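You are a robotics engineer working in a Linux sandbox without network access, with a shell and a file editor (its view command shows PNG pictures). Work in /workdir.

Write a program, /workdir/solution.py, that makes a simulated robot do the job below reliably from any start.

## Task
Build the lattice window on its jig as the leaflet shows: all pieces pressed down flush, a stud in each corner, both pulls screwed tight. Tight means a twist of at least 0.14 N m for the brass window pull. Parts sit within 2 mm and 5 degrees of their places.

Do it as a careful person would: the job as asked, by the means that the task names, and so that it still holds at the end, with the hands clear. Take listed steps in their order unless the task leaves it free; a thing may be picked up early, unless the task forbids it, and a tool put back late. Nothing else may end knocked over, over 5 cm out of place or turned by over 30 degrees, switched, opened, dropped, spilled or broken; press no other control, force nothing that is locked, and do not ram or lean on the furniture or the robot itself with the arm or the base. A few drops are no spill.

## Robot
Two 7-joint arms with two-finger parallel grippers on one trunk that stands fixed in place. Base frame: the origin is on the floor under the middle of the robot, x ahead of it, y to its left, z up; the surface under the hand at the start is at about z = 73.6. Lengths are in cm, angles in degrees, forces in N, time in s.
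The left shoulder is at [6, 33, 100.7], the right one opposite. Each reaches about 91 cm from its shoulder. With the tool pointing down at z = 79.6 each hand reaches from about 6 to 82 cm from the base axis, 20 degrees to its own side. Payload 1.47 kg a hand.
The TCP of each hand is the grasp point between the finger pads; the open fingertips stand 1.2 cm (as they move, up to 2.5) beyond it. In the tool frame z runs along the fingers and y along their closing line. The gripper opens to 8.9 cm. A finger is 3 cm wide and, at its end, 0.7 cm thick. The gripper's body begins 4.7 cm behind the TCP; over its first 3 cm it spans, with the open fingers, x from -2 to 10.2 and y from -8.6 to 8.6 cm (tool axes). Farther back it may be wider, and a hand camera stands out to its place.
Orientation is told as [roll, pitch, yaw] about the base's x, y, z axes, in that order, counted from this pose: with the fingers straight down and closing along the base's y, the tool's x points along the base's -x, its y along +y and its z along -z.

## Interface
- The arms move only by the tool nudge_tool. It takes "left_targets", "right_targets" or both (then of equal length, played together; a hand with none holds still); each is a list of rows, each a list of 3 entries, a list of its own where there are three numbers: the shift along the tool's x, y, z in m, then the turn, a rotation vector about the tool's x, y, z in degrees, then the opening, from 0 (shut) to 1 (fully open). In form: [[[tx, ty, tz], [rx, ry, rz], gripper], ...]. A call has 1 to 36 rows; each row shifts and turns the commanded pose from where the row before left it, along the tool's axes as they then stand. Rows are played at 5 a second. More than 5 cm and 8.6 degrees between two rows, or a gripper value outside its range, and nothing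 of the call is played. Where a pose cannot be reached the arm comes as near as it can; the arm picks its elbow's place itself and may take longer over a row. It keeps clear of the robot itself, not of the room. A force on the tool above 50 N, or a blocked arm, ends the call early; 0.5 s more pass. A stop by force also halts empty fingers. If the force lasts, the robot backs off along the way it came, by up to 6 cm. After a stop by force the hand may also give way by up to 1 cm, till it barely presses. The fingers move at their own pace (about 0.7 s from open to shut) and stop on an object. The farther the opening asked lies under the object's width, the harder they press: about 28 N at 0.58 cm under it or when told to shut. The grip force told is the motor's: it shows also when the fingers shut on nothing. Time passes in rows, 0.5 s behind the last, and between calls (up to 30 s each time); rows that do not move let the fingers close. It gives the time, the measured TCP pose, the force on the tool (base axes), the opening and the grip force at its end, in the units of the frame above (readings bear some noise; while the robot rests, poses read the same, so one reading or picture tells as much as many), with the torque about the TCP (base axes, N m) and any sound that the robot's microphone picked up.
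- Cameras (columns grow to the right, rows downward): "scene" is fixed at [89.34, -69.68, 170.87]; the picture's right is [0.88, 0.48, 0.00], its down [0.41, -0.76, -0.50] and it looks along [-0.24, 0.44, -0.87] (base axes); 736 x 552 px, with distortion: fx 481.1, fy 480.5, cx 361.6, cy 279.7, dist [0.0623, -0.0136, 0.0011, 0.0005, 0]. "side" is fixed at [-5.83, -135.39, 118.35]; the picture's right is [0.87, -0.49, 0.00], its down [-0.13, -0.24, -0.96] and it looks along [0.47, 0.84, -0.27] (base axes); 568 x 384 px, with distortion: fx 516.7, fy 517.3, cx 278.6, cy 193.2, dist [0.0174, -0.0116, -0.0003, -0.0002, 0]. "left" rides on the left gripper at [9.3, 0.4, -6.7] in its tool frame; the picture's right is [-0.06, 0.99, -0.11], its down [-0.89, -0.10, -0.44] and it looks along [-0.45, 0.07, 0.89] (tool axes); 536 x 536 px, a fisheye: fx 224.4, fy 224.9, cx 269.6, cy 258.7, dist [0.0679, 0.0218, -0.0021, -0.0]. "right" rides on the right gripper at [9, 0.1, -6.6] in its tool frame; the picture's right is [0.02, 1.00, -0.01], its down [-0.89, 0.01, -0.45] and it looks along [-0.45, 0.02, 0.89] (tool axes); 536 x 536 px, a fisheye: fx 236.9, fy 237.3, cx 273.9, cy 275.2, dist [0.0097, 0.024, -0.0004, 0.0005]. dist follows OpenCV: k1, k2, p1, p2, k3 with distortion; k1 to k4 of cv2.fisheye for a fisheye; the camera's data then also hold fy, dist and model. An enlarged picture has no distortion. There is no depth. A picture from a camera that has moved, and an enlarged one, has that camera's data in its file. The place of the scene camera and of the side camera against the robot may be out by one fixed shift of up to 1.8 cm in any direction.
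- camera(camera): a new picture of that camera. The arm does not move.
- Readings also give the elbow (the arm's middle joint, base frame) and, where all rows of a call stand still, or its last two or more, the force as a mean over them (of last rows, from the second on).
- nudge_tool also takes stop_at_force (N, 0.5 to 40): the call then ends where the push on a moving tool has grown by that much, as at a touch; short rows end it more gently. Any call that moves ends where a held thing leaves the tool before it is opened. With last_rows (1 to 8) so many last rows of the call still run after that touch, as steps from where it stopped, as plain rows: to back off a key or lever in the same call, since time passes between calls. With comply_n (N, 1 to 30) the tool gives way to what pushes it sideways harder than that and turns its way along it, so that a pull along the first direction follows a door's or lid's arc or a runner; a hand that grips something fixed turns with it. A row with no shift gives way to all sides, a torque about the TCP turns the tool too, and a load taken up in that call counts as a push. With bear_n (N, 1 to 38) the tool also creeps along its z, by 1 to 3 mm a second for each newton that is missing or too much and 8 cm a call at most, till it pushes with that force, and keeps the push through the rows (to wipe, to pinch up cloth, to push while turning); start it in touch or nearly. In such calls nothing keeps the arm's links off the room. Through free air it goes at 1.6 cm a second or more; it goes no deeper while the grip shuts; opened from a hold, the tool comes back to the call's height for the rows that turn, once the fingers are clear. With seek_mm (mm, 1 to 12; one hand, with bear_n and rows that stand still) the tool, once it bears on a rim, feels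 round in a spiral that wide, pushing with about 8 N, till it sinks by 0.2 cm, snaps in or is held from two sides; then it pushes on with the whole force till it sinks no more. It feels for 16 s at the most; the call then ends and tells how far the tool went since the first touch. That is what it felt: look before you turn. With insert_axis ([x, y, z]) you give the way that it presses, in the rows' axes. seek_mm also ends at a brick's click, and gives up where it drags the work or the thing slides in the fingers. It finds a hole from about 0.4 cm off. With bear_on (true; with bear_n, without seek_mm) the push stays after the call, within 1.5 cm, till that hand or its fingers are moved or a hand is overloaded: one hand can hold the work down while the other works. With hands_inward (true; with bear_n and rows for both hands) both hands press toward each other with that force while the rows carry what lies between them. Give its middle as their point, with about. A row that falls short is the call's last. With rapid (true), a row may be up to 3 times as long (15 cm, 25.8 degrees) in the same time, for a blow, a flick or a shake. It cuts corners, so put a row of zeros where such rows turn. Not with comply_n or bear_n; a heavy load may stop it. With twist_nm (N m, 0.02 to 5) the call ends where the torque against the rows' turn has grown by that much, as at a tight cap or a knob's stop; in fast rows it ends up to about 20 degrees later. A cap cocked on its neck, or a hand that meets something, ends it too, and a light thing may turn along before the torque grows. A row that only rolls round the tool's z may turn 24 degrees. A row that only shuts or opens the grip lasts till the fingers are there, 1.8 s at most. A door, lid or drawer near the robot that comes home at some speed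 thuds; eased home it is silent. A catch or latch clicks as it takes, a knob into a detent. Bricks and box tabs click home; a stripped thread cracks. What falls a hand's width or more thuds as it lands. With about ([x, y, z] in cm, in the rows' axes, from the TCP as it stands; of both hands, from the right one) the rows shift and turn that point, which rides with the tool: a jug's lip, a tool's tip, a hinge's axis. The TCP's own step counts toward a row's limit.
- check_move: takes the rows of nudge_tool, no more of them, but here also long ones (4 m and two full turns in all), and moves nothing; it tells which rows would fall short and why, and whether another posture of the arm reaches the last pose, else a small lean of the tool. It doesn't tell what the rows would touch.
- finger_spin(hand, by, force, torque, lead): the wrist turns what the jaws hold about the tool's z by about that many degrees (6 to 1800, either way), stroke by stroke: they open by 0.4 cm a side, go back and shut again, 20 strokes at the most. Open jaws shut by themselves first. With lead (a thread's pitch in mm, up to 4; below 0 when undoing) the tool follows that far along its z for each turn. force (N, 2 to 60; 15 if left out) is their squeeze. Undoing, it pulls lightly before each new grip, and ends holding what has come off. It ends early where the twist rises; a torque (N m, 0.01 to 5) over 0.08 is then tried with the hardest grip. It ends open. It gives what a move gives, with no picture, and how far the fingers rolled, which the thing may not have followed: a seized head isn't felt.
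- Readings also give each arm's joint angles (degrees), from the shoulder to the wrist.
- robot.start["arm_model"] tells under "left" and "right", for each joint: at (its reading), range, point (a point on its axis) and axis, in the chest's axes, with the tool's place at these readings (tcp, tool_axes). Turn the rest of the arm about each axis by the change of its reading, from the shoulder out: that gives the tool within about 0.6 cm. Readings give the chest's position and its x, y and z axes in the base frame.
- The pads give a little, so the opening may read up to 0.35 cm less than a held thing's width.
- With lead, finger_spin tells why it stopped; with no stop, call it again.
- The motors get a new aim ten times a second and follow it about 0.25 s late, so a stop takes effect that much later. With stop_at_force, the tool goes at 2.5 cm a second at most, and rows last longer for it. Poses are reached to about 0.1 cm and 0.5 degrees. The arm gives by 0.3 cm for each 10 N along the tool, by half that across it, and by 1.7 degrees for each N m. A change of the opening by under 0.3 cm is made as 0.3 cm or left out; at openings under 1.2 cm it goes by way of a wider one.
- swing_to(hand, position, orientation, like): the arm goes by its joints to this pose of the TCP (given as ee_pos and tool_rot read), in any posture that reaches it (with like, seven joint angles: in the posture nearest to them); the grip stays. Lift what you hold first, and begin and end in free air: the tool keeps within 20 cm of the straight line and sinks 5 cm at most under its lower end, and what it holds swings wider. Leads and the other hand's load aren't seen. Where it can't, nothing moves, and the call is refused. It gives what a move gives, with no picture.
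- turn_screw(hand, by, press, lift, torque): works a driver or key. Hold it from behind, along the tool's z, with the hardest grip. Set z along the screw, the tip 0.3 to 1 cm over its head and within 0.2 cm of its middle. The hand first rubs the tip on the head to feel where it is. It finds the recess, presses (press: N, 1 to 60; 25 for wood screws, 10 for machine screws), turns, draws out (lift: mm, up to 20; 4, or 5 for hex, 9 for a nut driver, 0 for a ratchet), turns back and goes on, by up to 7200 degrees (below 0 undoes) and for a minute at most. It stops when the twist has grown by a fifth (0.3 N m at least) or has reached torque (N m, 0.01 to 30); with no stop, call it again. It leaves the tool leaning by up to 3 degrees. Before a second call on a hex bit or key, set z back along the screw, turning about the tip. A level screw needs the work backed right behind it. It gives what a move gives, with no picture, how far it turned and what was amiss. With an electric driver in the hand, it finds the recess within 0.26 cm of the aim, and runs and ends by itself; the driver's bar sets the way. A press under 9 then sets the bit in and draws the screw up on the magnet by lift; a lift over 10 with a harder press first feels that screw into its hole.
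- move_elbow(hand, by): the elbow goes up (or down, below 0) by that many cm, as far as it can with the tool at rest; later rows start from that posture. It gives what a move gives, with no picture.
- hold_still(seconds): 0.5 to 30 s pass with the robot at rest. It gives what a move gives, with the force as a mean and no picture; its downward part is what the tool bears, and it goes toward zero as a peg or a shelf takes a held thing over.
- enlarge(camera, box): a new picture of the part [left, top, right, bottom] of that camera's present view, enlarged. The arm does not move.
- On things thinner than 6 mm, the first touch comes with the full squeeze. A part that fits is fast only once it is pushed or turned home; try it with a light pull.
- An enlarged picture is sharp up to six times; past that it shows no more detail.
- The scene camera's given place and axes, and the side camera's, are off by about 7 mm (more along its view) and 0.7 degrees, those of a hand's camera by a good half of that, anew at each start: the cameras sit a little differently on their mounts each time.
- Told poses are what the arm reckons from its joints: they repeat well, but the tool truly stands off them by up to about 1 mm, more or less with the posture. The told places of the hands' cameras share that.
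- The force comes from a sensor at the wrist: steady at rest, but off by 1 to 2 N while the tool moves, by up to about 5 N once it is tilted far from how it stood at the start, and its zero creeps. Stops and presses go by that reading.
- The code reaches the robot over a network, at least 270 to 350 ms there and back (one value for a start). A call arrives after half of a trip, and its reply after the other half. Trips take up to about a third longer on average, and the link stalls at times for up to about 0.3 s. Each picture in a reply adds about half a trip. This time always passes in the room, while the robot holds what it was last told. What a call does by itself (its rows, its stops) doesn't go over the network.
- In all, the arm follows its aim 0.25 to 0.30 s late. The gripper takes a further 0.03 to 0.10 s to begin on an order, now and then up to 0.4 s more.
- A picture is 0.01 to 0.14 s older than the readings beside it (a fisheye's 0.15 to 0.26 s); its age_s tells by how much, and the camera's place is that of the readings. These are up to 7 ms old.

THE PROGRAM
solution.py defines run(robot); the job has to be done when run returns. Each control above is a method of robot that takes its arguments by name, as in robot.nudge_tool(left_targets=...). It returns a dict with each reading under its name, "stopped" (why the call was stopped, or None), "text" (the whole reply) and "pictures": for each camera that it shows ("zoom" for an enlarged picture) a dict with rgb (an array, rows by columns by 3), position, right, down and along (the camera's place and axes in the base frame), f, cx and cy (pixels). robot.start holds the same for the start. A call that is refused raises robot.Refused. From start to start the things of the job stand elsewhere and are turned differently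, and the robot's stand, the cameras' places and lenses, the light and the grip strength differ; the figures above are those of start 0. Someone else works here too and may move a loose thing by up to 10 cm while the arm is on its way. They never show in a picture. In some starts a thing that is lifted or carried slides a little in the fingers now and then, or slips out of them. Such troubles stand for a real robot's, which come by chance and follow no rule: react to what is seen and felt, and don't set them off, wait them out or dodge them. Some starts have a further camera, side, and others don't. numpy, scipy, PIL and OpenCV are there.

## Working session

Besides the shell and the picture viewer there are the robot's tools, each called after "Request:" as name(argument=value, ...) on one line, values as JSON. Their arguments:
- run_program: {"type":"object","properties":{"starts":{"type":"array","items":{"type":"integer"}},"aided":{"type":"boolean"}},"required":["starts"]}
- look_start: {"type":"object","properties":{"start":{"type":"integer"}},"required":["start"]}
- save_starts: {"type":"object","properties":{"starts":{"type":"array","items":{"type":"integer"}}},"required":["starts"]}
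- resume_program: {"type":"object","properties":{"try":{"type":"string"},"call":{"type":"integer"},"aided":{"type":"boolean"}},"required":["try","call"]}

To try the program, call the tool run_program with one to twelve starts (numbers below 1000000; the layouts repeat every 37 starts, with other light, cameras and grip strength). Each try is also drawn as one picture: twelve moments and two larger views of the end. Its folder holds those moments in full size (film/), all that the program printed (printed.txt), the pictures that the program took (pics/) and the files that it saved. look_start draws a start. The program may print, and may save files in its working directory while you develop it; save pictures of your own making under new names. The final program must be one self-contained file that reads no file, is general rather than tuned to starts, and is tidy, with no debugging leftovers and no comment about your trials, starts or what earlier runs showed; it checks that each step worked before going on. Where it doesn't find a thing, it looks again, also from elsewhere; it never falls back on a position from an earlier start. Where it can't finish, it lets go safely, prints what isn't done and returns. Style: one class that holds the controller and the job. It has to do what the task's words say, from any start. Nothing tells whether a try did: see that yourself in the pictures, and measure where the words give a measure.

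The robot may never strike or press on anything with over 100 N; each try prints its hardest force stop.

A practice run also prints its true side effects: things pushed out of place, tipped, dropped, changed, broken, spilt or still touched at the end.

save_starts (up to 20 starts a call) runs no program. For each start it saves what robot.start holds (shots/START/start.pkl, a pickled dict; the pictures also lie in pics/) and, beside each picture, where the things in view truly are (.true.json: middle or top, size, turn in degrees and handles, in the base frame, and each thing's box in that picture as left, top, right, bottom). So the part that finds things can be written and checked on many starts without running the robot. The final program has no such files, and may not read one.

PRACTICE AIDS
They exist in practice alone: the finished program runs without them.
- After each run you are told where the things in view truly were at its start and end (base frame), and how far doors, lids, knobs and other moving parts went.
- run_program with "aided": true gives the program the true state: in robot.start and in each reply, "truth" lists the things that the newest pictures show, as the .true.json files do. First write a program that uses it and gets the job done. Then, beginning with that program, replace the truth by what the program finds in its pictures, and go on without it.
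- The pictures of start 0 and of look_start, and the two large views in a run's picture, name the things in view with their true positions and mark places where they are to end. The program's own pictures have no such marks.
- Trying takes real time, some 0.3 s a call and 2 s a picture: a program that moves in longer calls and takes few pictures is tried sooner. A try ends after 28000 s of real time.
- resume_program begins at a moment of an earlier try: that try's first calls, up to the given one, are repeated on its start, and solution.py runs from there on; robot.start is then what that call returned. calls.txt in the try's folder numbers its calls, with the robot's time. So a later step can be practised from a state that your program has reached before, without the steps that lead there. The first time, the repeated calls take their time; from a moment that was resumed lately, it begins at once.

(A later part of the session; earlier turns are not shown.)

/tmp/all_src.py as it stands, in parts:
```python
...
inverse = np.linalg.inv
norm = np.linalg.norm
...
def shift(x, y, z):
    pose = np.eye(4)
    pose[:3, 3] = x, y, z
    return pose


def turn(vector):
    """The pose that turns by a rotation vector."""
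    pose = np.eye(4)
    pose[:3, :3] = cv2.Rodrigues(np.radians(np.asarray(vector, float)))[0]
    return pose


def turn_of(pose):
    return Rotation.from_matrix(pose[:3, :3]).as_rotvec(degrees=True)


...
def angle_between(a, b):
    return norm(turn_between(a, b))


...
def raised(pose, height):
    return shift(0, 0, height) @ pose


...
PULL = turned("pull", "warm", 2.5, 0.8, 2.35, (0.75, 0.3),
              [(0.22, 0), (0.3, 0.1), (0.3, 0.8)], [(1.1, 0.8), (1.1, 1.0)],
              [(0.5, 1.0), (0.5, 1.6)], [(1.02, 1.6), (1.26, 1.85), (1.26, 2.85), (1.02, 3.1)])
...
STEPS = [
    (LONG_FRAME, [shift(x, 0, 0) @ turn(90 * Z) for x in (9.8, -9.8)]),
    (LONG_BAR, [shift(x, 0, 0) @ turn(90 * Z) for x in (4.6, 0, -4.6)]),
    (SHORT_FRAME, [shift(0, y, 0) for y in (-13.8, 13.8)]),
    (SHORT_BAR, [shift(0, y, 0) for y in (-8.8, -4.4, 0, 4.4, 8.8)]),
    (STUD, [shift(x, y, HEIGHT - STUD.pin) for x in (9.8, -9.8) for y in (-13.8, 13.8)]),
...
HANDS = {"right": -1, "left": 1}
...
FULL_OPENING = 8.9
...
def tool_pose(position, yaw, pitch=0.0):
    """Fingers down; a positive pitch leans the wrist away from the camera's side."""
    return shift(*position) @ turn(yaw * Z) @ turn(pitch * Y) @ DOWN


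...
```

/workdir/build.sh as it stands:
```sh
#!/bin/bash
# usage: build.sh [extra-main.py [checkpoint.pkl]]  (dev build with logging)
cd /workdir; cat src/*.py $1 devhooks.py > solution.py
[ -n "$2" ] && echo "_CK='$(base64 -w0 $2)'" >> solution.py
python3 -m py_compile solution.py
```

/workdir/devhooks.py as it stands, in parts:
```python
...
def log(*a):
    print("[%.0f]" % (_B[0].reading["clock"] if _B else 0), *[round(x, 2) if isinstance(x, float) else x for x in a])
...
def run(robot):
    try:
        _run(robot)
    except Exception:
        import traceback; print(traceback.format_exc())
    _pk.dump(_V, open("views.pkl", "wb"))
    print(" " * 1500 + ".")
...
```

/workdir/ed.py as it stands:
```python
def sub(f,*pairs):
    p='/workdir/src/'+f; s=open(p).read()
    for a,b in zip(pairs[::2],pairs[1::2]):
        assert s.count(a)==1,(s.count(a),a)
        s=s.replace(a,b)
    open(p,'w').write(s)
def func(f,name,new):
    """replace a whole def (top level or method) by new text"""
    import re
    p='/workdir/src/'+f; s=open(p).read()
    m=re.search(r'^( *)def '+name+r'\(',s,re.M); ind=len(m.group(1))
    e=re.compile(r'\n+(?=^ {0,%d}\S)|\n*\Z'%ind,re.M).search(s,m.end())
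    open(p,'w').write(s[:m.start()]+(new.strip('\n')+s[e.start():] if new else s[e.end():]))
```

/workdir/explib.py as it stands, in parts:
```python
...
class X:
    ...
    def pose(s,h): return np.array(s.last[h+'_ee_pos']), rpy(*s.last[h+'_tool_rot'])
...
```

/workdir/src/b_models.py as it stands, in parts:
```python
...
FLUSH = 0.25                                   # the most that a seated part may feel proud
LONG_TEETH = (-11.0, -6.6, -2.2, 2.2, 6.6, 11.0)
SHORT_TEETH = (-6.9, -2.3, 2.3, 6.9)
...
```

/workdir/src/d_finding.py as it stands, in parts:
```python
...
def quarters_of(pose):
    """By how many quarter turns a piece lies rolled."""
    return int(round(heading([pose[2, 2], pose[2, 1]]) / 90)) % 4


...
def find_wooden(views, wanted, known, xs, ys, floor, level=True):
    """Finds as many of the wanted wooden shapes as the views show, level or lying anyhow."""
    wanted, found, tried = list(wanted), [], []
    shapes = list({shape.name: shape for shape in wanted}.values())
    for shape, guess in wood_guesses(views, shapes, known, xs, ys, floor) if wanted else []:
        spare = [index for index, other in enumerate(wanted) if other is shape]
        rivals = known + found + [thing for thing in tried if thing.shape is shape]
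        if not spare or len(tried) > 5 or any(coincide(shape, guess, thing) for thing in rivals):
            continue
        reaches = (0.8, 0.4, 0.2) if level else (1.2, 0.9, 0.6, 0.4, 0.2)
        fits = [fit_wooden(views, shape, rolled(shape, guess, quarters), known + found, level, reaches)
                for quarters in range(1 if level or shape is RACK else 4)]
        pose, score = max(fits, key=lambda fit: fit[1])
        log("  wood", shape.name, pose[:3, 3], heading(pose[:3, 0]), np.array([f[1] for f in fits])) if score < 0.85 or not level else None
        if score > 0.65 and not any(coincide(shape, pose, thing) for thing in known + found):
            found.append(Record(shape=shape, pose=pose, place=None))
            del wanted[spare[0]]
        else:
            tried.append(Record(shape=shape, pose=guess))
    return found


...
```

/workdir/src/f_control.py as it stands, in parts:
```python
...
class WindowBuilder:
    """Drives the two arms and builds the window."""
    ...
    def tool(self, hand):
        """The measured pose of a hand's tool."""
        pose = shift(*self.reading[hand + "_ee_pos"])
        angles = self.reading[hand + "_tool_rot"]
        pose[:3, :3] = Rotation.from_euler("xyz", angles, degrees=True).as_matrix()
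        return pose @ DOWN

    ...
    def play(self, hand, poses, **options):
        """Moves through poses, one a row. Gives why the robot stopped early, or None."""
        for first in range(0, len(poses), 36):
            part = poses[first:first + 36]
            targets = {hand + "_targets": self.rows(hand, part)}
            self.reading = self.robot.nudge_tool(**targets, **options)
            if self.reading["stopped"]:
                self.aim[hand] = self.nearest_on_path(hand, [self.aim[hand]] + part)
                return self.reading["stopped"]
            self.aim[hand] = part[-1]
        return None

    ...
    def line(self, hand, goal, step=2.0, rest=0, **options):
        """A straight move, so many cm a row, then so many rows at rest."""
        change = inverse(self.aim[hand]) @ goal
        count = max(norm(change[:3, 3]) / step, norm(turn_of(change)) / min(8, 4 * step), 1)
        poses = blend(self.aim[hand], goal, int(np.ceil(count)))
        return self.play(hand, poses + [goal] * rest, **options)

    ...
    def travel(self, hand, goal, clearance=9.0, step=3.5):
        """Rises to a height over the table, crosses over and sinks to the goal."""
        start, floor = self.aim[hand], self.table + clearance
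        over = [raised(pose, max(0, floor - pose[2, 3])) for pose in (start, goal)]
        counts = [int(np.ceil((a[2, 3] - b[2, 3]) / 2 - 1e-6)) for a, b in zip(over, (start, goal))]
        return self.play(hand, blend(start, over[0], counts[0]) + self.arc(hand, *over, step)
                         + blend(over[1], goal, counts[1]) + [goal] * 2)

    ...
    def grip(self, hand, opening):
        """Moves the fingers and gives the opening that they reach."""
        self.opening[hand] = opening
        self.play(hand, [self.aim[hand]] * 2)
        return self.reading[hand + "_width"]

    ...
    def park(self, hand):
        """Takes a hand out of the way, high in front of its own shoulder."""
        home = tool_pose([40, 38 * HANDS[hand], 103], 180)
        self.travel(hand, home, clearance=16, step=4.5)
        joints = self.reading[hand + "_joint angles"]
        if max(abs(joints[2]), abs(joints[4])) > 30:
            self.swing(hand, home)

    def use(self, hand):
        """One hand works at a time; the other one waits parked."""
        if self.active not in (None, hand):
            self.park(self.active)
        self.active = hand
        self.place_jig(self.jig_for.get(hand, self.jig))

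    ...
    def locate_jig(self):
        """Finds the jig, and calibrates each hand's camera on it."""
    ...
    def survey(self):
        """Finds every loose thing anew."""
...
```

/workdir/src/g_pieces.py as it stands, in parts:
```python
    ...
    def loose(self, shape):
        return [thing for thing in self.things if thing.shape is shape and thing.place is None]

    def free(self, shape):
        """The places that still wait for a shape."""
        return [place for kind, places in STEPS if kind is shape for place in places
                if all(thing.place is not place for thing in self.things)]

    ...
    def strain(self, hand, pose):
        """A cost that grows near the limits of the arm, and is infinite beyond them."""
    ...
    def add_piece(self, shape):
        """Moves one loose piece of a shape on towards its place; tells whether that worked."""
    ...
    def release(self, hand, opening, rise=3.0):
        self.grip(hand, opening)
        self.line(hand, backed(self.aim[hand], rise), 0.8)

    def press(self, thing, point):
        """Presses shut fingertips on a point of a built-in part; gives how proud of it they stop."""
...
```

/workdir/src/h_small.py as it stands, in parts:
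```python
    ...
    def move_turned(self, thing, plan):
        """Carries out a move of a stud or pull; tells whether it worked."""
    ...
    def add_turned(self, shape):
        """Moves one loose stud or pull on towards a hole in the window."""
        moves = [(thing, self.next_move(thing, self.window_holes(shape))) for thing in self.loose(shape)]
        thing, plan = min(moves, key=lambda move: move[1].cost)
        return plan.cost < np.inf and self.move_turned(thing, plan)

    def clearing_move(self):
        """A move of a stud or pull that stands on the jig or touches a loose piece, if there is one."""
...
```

```bash
cd /workdir && cat > src/i_job.py <<'E'

    # ------------------------------------------------------------ screwing a pull in

    def strokes(self, thing):
        """The hand that screws a pull in, its pose at the start of a stroke and the stroke's angle."""
        options = []
        for hand, pitch, span, first in itertools.product(HANDS, (0, 10, 18, 26), (180, 90, 45), range(0, 360, 10)):
            hold = tool_pose((PULL.head + 0.15) * Z, 0, pitch) @ shift(0, 0, -1.8)
            poses = [shift(*thing.pose[:3, 3]) @ turn(angle * Z) @ hold
                     for angle in np.linspace(first, first - span, 7)]
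            cost = max(self.strain(hand, pose) for pose in poses)
            options.append((cost + 0.05 * pitch + 60 / span + (hand != self.active), hand, poses[0], span))
        return min(options, key=lambda option: option[0])[1:]

    def twist(self, hand, point):
        """The torque (N m) on a hand about the upright through a point."""
        lever = (self.tool(hand)[:3, 3] - point) / 100
        return self.reading[hand + "_wrist_torque"][2] + np.cross(lever, self.reading[hand + "_contact_force"])[2]

    def screw(self, thing):
        """Turns a pull in, stroke by stroke and slowly once it binds; tells whether it is tight."""
        hand, start, span = self.strokes(thing)
        axis = thing.pose[:3, 3].copy()
        log("screw", hand, angle_between(start[:3, 2], -Z), span)

        def turned_by(angle):
            return shift(*axis) @ turn(-angle * Z) @ shift(*-axis) @ start

        self.use(hand)
        self.opening[hand] = 3.7
        if self.travel(hand, raised(start, 2.5)) or self.line(hand, start, 0.4, rest=2, stop_at_force=6):
            return False
        angle = total = twist = 0.0
        while twist < TIGHT and total < 6 * 360:
            idle = self.twist(hand, axis)
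            if abs(self.grip(hand, 0.0) - PULL.width) > 0.3:
                break
            while twist < TIGHT and angle < span:
                if twist < 0.06:
                    sweep_on = [turned_by(at) for at in np.linspace(angle, span, int(span - angle) // 5 + 2)[1:]]
                    bound = self.play(hand, sweep_on, twist_nm=0.08)
                    angle = norm(turn_of(inverse(start) @ self.tool(hand))) if bound else span
                    if not bound:
                        break
                angle += 2
                self.play(hand, [turned_by(angle)] * 3)
                twist = self.twist(hand, axis) - idle
            self.grip(hand, 3.7)
            back = 45 * (angle // 45) * (twist < TIGHT)
            self.play(hand, [turned_by(angle - at) for at in np.arange(0, back + 1, 7.5)])
            angle, total = angle - back, total + back
        log("  screwed", total + angle, twist)
        self.release(hand, 3.7)
        if twist >= TIGHT:
            self.press(thing, PULL.height * Z)
        return twist >= TIGHT

    # ------------------------------------------------------------ the whole job

    def let_go(self):
        """Lowers whatever a hand still holds until it rests on something, and opens."""
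        for hand in HANDS:
            if self.opening[hand] == 0 and self.reading[hand + "_width"] > 0.4:
                drop = self.table + 2.5 - self.aim[hand][2, 3]
                self.line(hand, raised(self.aim[hand], drop), 0.4, stop_at_force=4)
                self.release(hand, self.reading[hand + "_width"] + 1.2)

    def advance(self, shape):
        """Makes one move towards building in a part of a shape; tells whether it worked."""
        move = self.clearing_move()
        if move:
            return self.move_turned(*move)
        if not self.loose(shape):
            return False
        return self.add_turned(shape) if shape.turned else self.add_piece(shape)

    def build_in(self, shape):
        """Fills one place; after a move that fails it looks at everything again."""
        waiting, self.setbacks = len(self.free(shape)), 0
        for _ in range(24):
            if self.advance(shape):
                if len(self.free(shape)) < waiting:
                    return True
            elif self.setbacks < 9:
                self.setbacks += 1
                log("SETBACK", self.setbacks, (self.reading["stopped"] or "")[:80])
                self.let_go()
                self.survey()
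            else:
                break
        return False

    def build(self):
        """Goes through the leaflet's steps in their order, as far as they can be done."""
        for hand in HANDS:
            self.park(hand)
        if not self.locate_jig():
            print("The jig was not found.")
            return
        self.survey()
        for shape, places in STEPS:
            if not all(self.build_in(shape) for _ in places):
                return

    def finish(self):
        """Lets go, takes the hands clear and reports."""
        self.let_go()
        for hand in HANDS:
            self.park(hand)
            self.grip(hand, FULL_OPENING)
        left = [f"{len(self.free(shape))} x {shape.name}" for shape, _ in STEPS if self.free(shape)]
        print("Not built in: " + ", ".join(left) + "." if left else "The window is built.")


def run(robot):
    builder = WindowBuilder(robot)
    try:
        builder.build()
    except robot.Refused as refusal:
        print("A move was refused:", refusal)
    builder.finish()
E
python3 - <<'E'
from ed import *
sub('d_finding.py','''        pose, score = max(fits, key=lambda fit: fit[1])
''','''        pose, score = max(fits, key=lambda fit: fit[1] - 0.03 * bool(quarters_of(fit[0])))
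''')
sub('f_control.py','''            if self.reading["stopped"]:
''','''            if self.reading["stopped"]:
                log("  STOP", self.reading["stopped"][:90], self.tool(hand)[:3, 3] - self.table * Z) if "asked" not in self.reading["stopped"] else None
''')
E
./build.sh
```

```text
(no output)
```

Request:
run_program(starts=[1,2,13])

```text
start 1: the program ran to its end; ended at 1341 s after 709 calls; force stops 0; side effects: none; picture: runs/016_start1/film.png
truly, at the start (base frame, cm): long frame piece middle [59.4, -38.2, 75.7], turned 173.0 degrees; long frame piece middle [65.4, 33.7, 75.7], turned -6.0 degrees; long lattice bar middle [56.3, -60.6, 75.7], turned 174.0 degrees; long lattice bar middle [77.0, 16.4, 75.7], turned -11.0 degrees; long lattice bar middle [63.2, 23.7, 75.7], turned -8.0 degrees; short frame piece middle [69.4, 7.5, 75.7], turned -10.0 degrees; short frame piece middle [56.7, -33.1, 75.7], turned 168.0 degrees; short lattice bar middle [56.6, -43.7, 75.7], turned -1.0 degrees; short lattice bar middle [53.2, -69.2, 75.7], turned -155.0 degrees; short lattice bar middle [53.3, -52.3, 75.7], turned -2.0 degrees; short lattice bar middle [59.7, -56.9, 75.7], turned -4.0 degrees; short lattice bar middle [61.2, 14.8, 75.7], turned 172.0 degrees; iron corner stud middle [49.0, 11.2, 76.3], turned -31.0 degrees; iron corner stud middle [47.6, 7.2, 76.3], turned -138.0 degrees; iron corner stud middle [50.9, -12.3, 76.3], turned -134.0 degrees; iron corner stud middle [54.1, -47.5, 76.3], turned -127.0 degrees
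truly, at the end (base frame, cm): long frame piece middle [75.9, -14.7, 76.9], turned -97.0 degrees; long frame piece middle [56.4, -12.3, 76.9], turned -97.0 degrees; long lattice bar middle [70.7, -14.1, 76.9], turned -97.0 degrees; long lattice bar middle [66.2, -13.5, 76.9], turned -97.0 degrees; long lattice bar middle [61.6, -13.0, 76.9], turned -97.0 degrees; short frame piece middle [67.8, 0.2, 76.9], turned -7.0 degrees; short frame piece middle [64.4, -27.2, 76.9], turned 173.0 degrees; short lattice bar middle [66.7, -9.2, 76.9], turned -7.0 degrees; short lattice bar middle [65.1, -22.2, 76.9], turned 173.0 degrees; short lattice bar middle [66.2, -13.5, 76.9], turned -7.0 degrees; short lattice bar middle [65.6, -17.9, 76.9], turned -7.0 degrees; short lattice bar middle [67.3, -4.8, 76.9], turned 173.0 degrees; iron corner stud middle [54.7, -26.0, 77.7], turned -70.0 degrees; iron corner stud middle [74.2, -28.4, 77.7], turned -178.0 degrees; iron corner stud middle [77.6, -1.0, 77.7], turned -113.0 degrees; iron corner stud middle [58.1, 1.4, 77.7], turned -75.0 degrees
ot all(self.build_in(shape) for _ in places):
           ~~~^^^^^^^^^^^^^^^^^^^^^^^^^^^^^^^^^^^^^^
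  File "solution.py", line 1661, in <genexpr>
    if not all(self.build_in(shape) for _ in places):
               ~~~~~~~~~~~~~^^^^^^^
  File "solution.py", line 1640, in build_in
    if self.advance(shape):
       ~~~~~~~~~~~~^^^^^^^
  File "solution.py", line 1634, in advance
    return self.add_turned(shape) if shape.turned else self.add_piece(shape)
           ~~~~~~~~~~~~~~~^^^^^^^
  File "solution.py", line 1548, in add_turned
    return plan.cost < np.inf and self.move_turned(thing, plan)
                                  ~~~~~~~~~~~~~~~~^^^^^^^^^^^^^
  File "solution.py", line 1536, in move_turned
    done = self.screw(thing) if thing.shape is PULL else self.press_stud(thing)
           ~~~~~~~~~~^^^^^^^
  File "solution.py", line 1593, in screw
    while twist < TIGHT and total < 6 * 360:
                  ^^^^^
NameError: name 'TIGHT' is not defined. Did you mean: 'HEIGHT'?

                                                                                                                                                                                                                                                                                                                                                                                                                                                                                                                                                                                                                                                                                                                                                                                                                                                                                                                                                                                                                                                                                                                                                                                                                                                                                                                                                                                                                                                                                                                                                            .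

start 2: the program ran to its end; ended at 1148 s after 616 calls; force stops 0; side effects: none; picture: runs/016_start2/film.png
truly, at the start (base frame, cm): long frame piece middle [62.2, 19.2, 73.9], turned -6.0 degrees; long frame piece middle [59.0, 26.4, 73.9], turned 4.0 degrees; long lattice bar middle [60.3, 30.8, 73.9], turned 3.0 degrees; long lattice bar middle [58.8, -32.0, 73.9], turned 174.0 degrees; long lattice bar middle [65.1, 41.7, 73.9], turned -7.0 degrees; short frame piece middle [55.9, -19.9, 73.9], turned 6.0 degrees; short frame piece middle [60.9, -25.8, 73.9], turned -1.0 degrees; short lattice bar middle [57.0, 35.4, 73.9], turned 176.0 degrees; short lattice bar middle [67.5, -37.4, 73.9], turned 9.0 degrees; short lattice bar middle [54.2, -54.0, 73.9], turned -178.0 degrees; short lattice bar middle [67.8, -43.0, 73.9], turned -4.0 degrees; short lattice bar middle [65.6, -47.1, 73.9], turned 0.0 degrees; iron corner stud middle [48.6, 2.4, 74.5], turned 49.0 degrees; iron corner stud middle [46.2, 15.7, 74.5], turned -1.0 degrees; iron corner stud middle [48.9, -12.2, 74.5], turned 6.0 degrees; iron corner stud middle [41.0, 25.2, 74.5], turned -61.0 degrees
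truly, at the end (base frame, cm): long frame piece middle [72.0, -0.4, 75.1], turned -88.0 degrees; long frame piece middle [52.4, -1.2, 75.1], turned -88.0 degrees; long lattice bar middle [62.2, -0.8, 75.1], turned -88.0 degrees; long lattice bar middle [57.6, -1.0, 75.1], turned -88.0 degrees; long lattice bar middle [66.8, -0.6, 75.1], turned -88.0 degrees; short frame piece middle [61.7, 13.0, 75.1], turned -178.0 degrees; short frame piece middle [62.7, -14.6, 75.1], turned 2.0 degrees; short lattice bar middle [61.9, 8.0, 75.1], turned -178.0 degrees; short lattice bar middle [62.1, 3.6, 75.1], turned 2.0 degrees; short lattice bar middle [54.2, -54.0, 73.9], turned -178.0 degrees; short lattice bar middle [62.2, -0.4, 75.7], turned 2.0 degrees; short lattice bar middle [62.4, -5.2, 75.1], turned 2.0 degrees; iron corner stud middle [48.6, 2.4, 74.5], turned 49.0 degrees; iron corner stud middle [46.2, 15.7, 74.5], turned -1.0 degrees; iron corner stud middle [48.9, -12.2, 74.5], turned 6.0 degrees; iron corner stud middle [41.0, 25.2, 74.5], turned -61.0 degrees
e bar right (2.3, 180, 0, 1.05, 0.12) 2.8
[1046]   seen [ 0.01 -0.16 -0.07] [ 0.    0.   -0.24] 0.45
[1046] SETBACK 8 
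[1078]   wood short lattice bar [97.27 12.59 73.03] 166.36 [0.27]
[1078]   wood short lattice bar [92.3  14.25 75.23] 174.24 [0.23 0.24 0.36 0.23]
[1078]   wood short lattice bar [87.08 15.1  74.91] 174.42 [0.08 0.07 0.1  0.08]
[1078]   wood short lattice bar [62.23 -0.32 74.75] 2.18 [0.95 0.93 0.83 0.87]
[1078] survey missing [] views 149
[1078] plan short lattice bar 4.51 [0. 0. 0.] 0
[1078] take short lattice bar right (2.3, 180, 10, 0.65, 0.2) 1.65
[1094]   seen [ 0.08 -0.17 -0.03] [ 0.    0.   -0.62] 0.37
[1094] SETBACK 9 
[1125]   wood short lattice bar [62.31 -0.23 74.77] 2.16 [0.94 0.94 0.9  0.63]
[1125] survey missing [] views 160
[1125] plan short lattice bar 4.61 [0. 0. 0.] 0
[1125] take short lattice bar right (6.9, 180, 19, 0.65, 0.25) 1.9
[1139]   seen [ 0.13 -0.27 -0.07] [ 0.    0.   -0.01] 0.52
Not built in: 2 x short lattice bar, 4 x stud, 2 x pull.
                                                                                                                                                                                                                                                                                                                                                                                                                                                                                                                                                                                                                                                                                                                                                                                                                                                                                                                                                                                                                                                                                                                                                                                                                                                                                                                                                                                                                                                                                                                                                            .

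start 13: the program ran to its end; ended at 1620 s after 815 calls; force stops 0; side effects: none; picture: runs/016_start13/film.png
truly, at the start (base frame, cm): long frame piece middle [66.4, 35.4, 73.9], turned 2.0 degrees; long frame piece middle [60.8, 22.8, 73.9], turned 5.0 degrees; long lattice bar middle [73.5, -47.0, 73.9], turned -171.0 degrees; long lattice bar middle [72.7, -32.4, 73.9], turned 175.0 degrees; long lattice bar middle [61.9, 49.5, 73.9], turned 22.0 degrees; short frame piece middle [63.7, -56.4, 73.9], turned -23.0 degrees; short frame piece middle [58.9, 29.6, 73.9], turned -3.0 degrees; short lattice bar middle [67.4, -26.5, 73.9], turned 3.0 degrees; short lattice bar middle [66.3, -36.4, 73.9], turned -5.0 degrees; short lattice bar middle [78.2, -41.0, 73.9], turned -1.0 degrees; short lattice bar middle [66.4, 17.6, 73.9], turned 11.0 degrees; short lattice bar middle [67.9, -19.7, 73.9], turned -177.0 degrees; iron corner stud middle [46.6, -2.9, 74.5], turned -34.0 degrees; iron corner stud middle [55.0, 10.8, 74.5], turned 98.0 degrees; iron corner stud middle [48.4, 16.4, 74.5], turned 93.0 degrees; iron corner stud middle [50.2, -20.2, 74.5], turned -16.0 degrees
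truly, at the end (base frame, cm): long frame piece middle [79.0, 0.1, 75.1], turned -85.0 degrees; long frame piece middle [59.4, -1.6, 75.1], turned -85.0 degrees; long lattice bar middle [64.6, -1.2, 75.1], turned -85.0 degrees; long lattice bar middle [69.2, -0.8, 75.1], turned -85.0 degrees; long lattice bar middle [73.8, -0.4, 75.1], turned -85.0 degrees; short frame piece middle [70.5, -14.5, 75.1], turned 5.0 degrees; short frame piece middle [67.9, 13.0, 75.1], turned 5.0 degrees; short lattice bar middle [69.6, -5.2, 75.1], turned 5.0 degrees; short lattice bar middle [70.0, -9.6, 75.1], turned 5.0 degrees; short lattice bar middle [68.8, 3.6, 75.1], turned 5.0 degrees; short lattice bar middle [68.4, 8.0, 75.1], turned 5.0 degrees; short lattice bar middle [69.2, -0.8, 75.1], turned -175.0 degrees; iron corner stud middle [58.2, 12.1, 75.9], turned -14.0 degrees; iron corner stud middle [80.2, -13.6, 75.9], turned 104.0 degrees; iron corner stud middle [77.7, 13.8, 75.9], turned 98.0 degrees; iron corner stud middle [60.7, -15.3, 75.9], turned -4.0 degrees
ot all(self.build_in(shape) for _ in places):
           ~~~^^^^^^^^^^^^^^^^^^^^^^^^^^^^^^^^^^^^^^
  File "solution.py", line 1661, in <genexpr>
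    if not all(self.build_in(shape) for _ in places):
               ~~~~~~~~~~~~~^^^^^^^
  File "solution.py", line 1640, in build_in
    if self.advance(shape):
       ~~~~~~~~~~~~^^^^^^^
  File "solution.py", line 1634, in advance
    return self.add_turned(shape) if shape.turned else self.add_piece(shape)
           ~~~~~~~~~~~~~~~^^^^^^^
  File "solution.py", line 1548, in add_turned
    return plan.cost < np.inf and self.move_turned(thing, plan)
                                  ~~~~~~~~~~~~~~~~^^^^^^^^^^^^^
  File "solution.py", line 1536, in move_turned
    done = self.screw(thing) if thing.shape is PULL else self.press_stud(thing)
           ~~~~~~~~~~^^^^^^^
  File "solution.py", line 1593, in screw
    while twist < TIGHT and total < 6 * 360:
                  ^^^^^
NameError: name 'TIGHT' is not defined. Did you mean: 'HEIGHT'?

                                                                                                                                                                                                                                                                                                                                                                                                                                                                                                                                                                                                                                                                                                                                                                                                                                                                                                                                                                                                                                                                                                                                                                                                                                                                                                                                                                                                                                                                                                                                                            .
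```

```bash
cd /workdir && python3 - <<'E'
from ed import *
sub('b_models.py','LONG_TEETH =','TIGHT = 0.26                                   # N m, well over the 0.14 that a pull needs\nLONG_TEETH =')
s=open('devhooks.py').read()
s=s.replace('''    except Exception:
        import traceback; print(traceback.format_exc())
    _pk.dump(_V, open("views.pkl", "wb"))''','''    finally:
        _pk.dump(_V, open("views.pkl", "wb"))''')
open('devhooks.py','w').write(s)
E
cat > sm.sh <<'E'
#!/bin/bash
# summary of anomalies
for d in /workdir/runs/$1*; do echo "== $(basename $d)"; grep -v '^[ .]*$' $d/printed.txt | awk '/SETBACK/{print prev} /SETBACK|STOP|SLID|SOUGHT|screwed|built|missing \[\(|handed|Error/{print; next} /lowered left/{if ($4>0.8) print} /press/{for(i=1;i<NF;i++) if($i=="proud" && ($(i+1)>0.12||$(i+1)<-0.22)) print} {prev=$0}' | cut -c1-${2:-110} | head -${3:-30}; done
E
chmod +x sm.sh; ./sm.sh 016 110 22; python3 -m pyflakes --version
```

```text
== 016_start1
[471]   seen [-0.36 -0.67 -0.01] [ 0.04  0.   -1.06] 0.35
[471] SETBACK 1 
[559]   SLID [-0.02 -0.01 -0.43] [ 0.    3.73 -0.21] 1.0
[1014]   seen [-0.14 -0.07  0.  ] [-0.  0.  0.] 0.6
[1014] SETBACK 1 
[1130]   seen [0.5 0.4 0. ] [-0. -0. -0.] 0.37
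[1130] SETBACK 2 
[1331]   STOP stopped in row 2 (right hand): it sank and bears again, or is held from two sides; the com [ 64.
[1331]   SOUGHT [-0.14  0.    0.34] stopped in row 2 (right hand): it sank and bears again, or is held from tw
NameError: name 'TIGHT' is not defined. Did you mean: 'HEIGHT'?
== 016_start13
[248]   STOP stopped in row 6 (left hand): the held thing left the tool; the commanded pose is now the  [58.72
[246]   closed  2.39 [ 0.05 -0.01  0.03]
[248] SETBACK 1 stopped in row 6 (left hand): the held thing left the tool; the commanded pose i
[366] survey missing [('pull', 1)] views 46
[391]   STOP stopped in row 6 (left hand): the held thing left the tool; the commanded pose is now the  [58.69
[388]   closed  2.39 [ 0.02  0.04 -0.01]
[391] SETBACK 2 stopped in row 6 (left hand): the held thing left the tool; the commanded pose i
[896]   STOP stopped in row 6 (right hand): the held thing left the tool; the commanded pose is now the [ 69.4
[894]   closed  1.2 [0.03 0.02 0.04]
[896] SETBACK 1 stopped in row 6 (right hand): the held thing left the tool; the commanded pose 
[1096]   SLID [ 0.03 -0.01 -0.22] [ 0.02 -3.84  0.03] 1.0
[1349]   STOP stopped in row 2 (right hand): it sank and bears again, or is held from two sides; the com [ 79.
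[1349]   SOUGHT [0.31 0.23 0.51] stopped in row 2 (right hand): it sank and bears again, or is held from two s
[1357]   press right [  9.8  -13.8    3.25] pitch 20.0 proud 0.92 [0.3, 0.5, 0.5] None
[1360]   press right [  9.8  -13.8    3.25] pitch 20.0 proud 0.83 [-5.8, 1.6, 24.0] None
[1360]   press right [  9.8  -13.8    3.25] pitch 20.0 proud 0.83 [-5.8, 1.6, 24.0] None
[1361] SETBACK 1 
[1480] survey missing [('pull', 1)] views 170
[1605]   SOUGHT [0.07 0.05 0.18] None
NameError: name 'TIGHT' is not defined. Did you mean: 'HEIGHT'?
== 016_start2
[618]   lowered left 1.57 [-0.  0.] [0.7, -0.3, -0.7] None
[620]   SLID [-0.04 -0.01  0.02] [ 0.03 -1.31 -0.28] 1.0
[626]   lowered left 0.92 [ 0.   -0.03] [0.2, -1.1, 0.1] None
[668]   lowered left 1.51 [-0.01  0.01] [0.6, -0.4, -0.6] None
[670]   SLID [0.04 0.01 0.05] [-0.04  1.51 -0.29] 1.0
[675]   lowered left 1.69 [0.07 0.  ] [0.3, -0.7, -0.1] None
[677]   SLID [0.04 0.01 0.04] [-0.03  1.71 -0.29] 1.0
[684]   lowered left 1.75 [-0.01  0.05] [0.0, -0.7, 0.0] None
[692]   press right [7.5 0.  1.8] pitch 10.0 proud 0.68 [1.2, 2.0, 1.5] None
[694]   press right [7.5 0.  1.8] pitch 10.0 proud 0.53 [-10.9, -3.6, 28.8] None
[700]   press right [-7.5  0.   1.8] pitch 0.0 proud 0.68 [0.1, -2.0, 1.5] None
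[703]   press right [-7.5  0.   1.8] pitch 0.0 proud 0.69 [1.6, -2.1, 2.3] None
[709]   press right [7.5 0.  1.8] pitch 10.0 proud 0.67 [0.6, -0.9, 1.2] None
[711]   press right [7.5 0.  1.8] pitch 10.0 proud 0.58 [-11.2, -7.3, 28.7] None
[718]   press right [-7.5  0.   1.8] pitch 0.0 proud 0.7 [0.8, -0.8, 1.3] None
[720]   press right [-7.5  0.   1.8] pitch 0.0 proud 0.69 [0.4, -1.9, 1.1] None
[720]   press right [-7.5  0.   1.8] pitch 0.0 proud 0.69 [0.4, -1.9, 1.1] None
[721] SETBACK 1 
[766]   seen [ 0.04 -0.15 -0.03] [0.   0.   0.51] 0.38
[766] SETBACK 2 
[812]   seen [ 0.06 -0.08 -0.03] [0.   0.   0.38] 0.26
[812] SETBACK 3 
python3.13: No module named pyflakes
```

```bash
cd /workdir && ls && wc -l src/*.py && cat build.sh && cat devhooks.py
```

```text
__pycache__
build.sh
cal0.pkl
cam.py
dev.py
devhooks.py
ed.py
explib.py
jigpos.py
m1.png
meas.py
meas2.py
mont.py
pics
pr.sh
runs
shots
sm.sh
solution.py
src
start0
t1.py
t2.py
t3.py
t4.py
x_main.py
x_small.py
x_spin.py
x_survey.py
   90 src/a_geometry.py
  103 src/b_models.py
  173 src/c_vision.py
  308 src/d_finding.py
   87 src/e_room.py
  291 src/f_control.py
  309 src/g_pieces.py
  199 src/h_small.py
  121 src/i_job.py
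 1681 total
#!/bin/bash
# usage: build.sh [extra-main.py [checkpoint.pkl]]  (dev build with logging)
cd /workdir; cat src/*.py $1 devhooks.py > solution.py
[ -n "$2" ] && echo "_CK='$(base64 -w0 $2)'" >> solution.py
python3 -m py_compile solution.py


import pickle as _pk, os as _os
np.set_printoptions(precision=2, suppress=True, linewidth=200, legacy="1.25")
_B = []
_V = []
def log(*a):
    print("[%.0f]" % (_B[0].reading["clock"] if _B else 0), *[round(x, 2) if isinstance(x, float) else x for x in a])
def keep(b, view):
    if not _B: _B.append(b)
    _V.append(dict(pose=view.pose, told=view.told, tool=view.tool, clear=np.packbits(view.clear), clock=b.reading["clock"], f=view.lens["f"], cx=view.lens["cx"],
                   jig=b.jig, table=b.table, things=[(t.shape.name, t.pose, t.place is not None) for t in b.things], err=dict(b.mount_error), leaflet=b.leaflet))
    view.index = len(_V) - 1
_run = run
def run(robot):
    try:
        _run(robot)
    finally:
        _pk.dump(_V, open("views.pkl", "wb"))
    print(" " * 1500 + ".")
def checkpoint(b, name):
    d = {k: v for k, v in b.__dict__.items() if k not in ("robot", "reading", "lens", "things")}
    d["things"] = [(t.shape.name, t.pose, t.place, getattr(t, "rough", None)) for t in b.things]
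    _pk.dump(d, open("ck_%s.pkl" % name, "wb")); log("CHECKPOINT", name, b.reading["clock"])
def restore(robot):
    import base64
    b = WindowBuilder(robot); d = _pk.loads(base64.b64decode(_CK)); _B.append(b)
    S = {s.name: (s, p) for s, p in STEPS + [(RACK, [])]}
    d["things"] = [Record(shape=S[n][0], pose=p, rough=r, place=None if q is None else [x for x in S[n][1] if np.allclose(x, q, atol=0.5)][0]) for n, p, q, r in d["things"]]
    b.__dict__.update(d); return b
```

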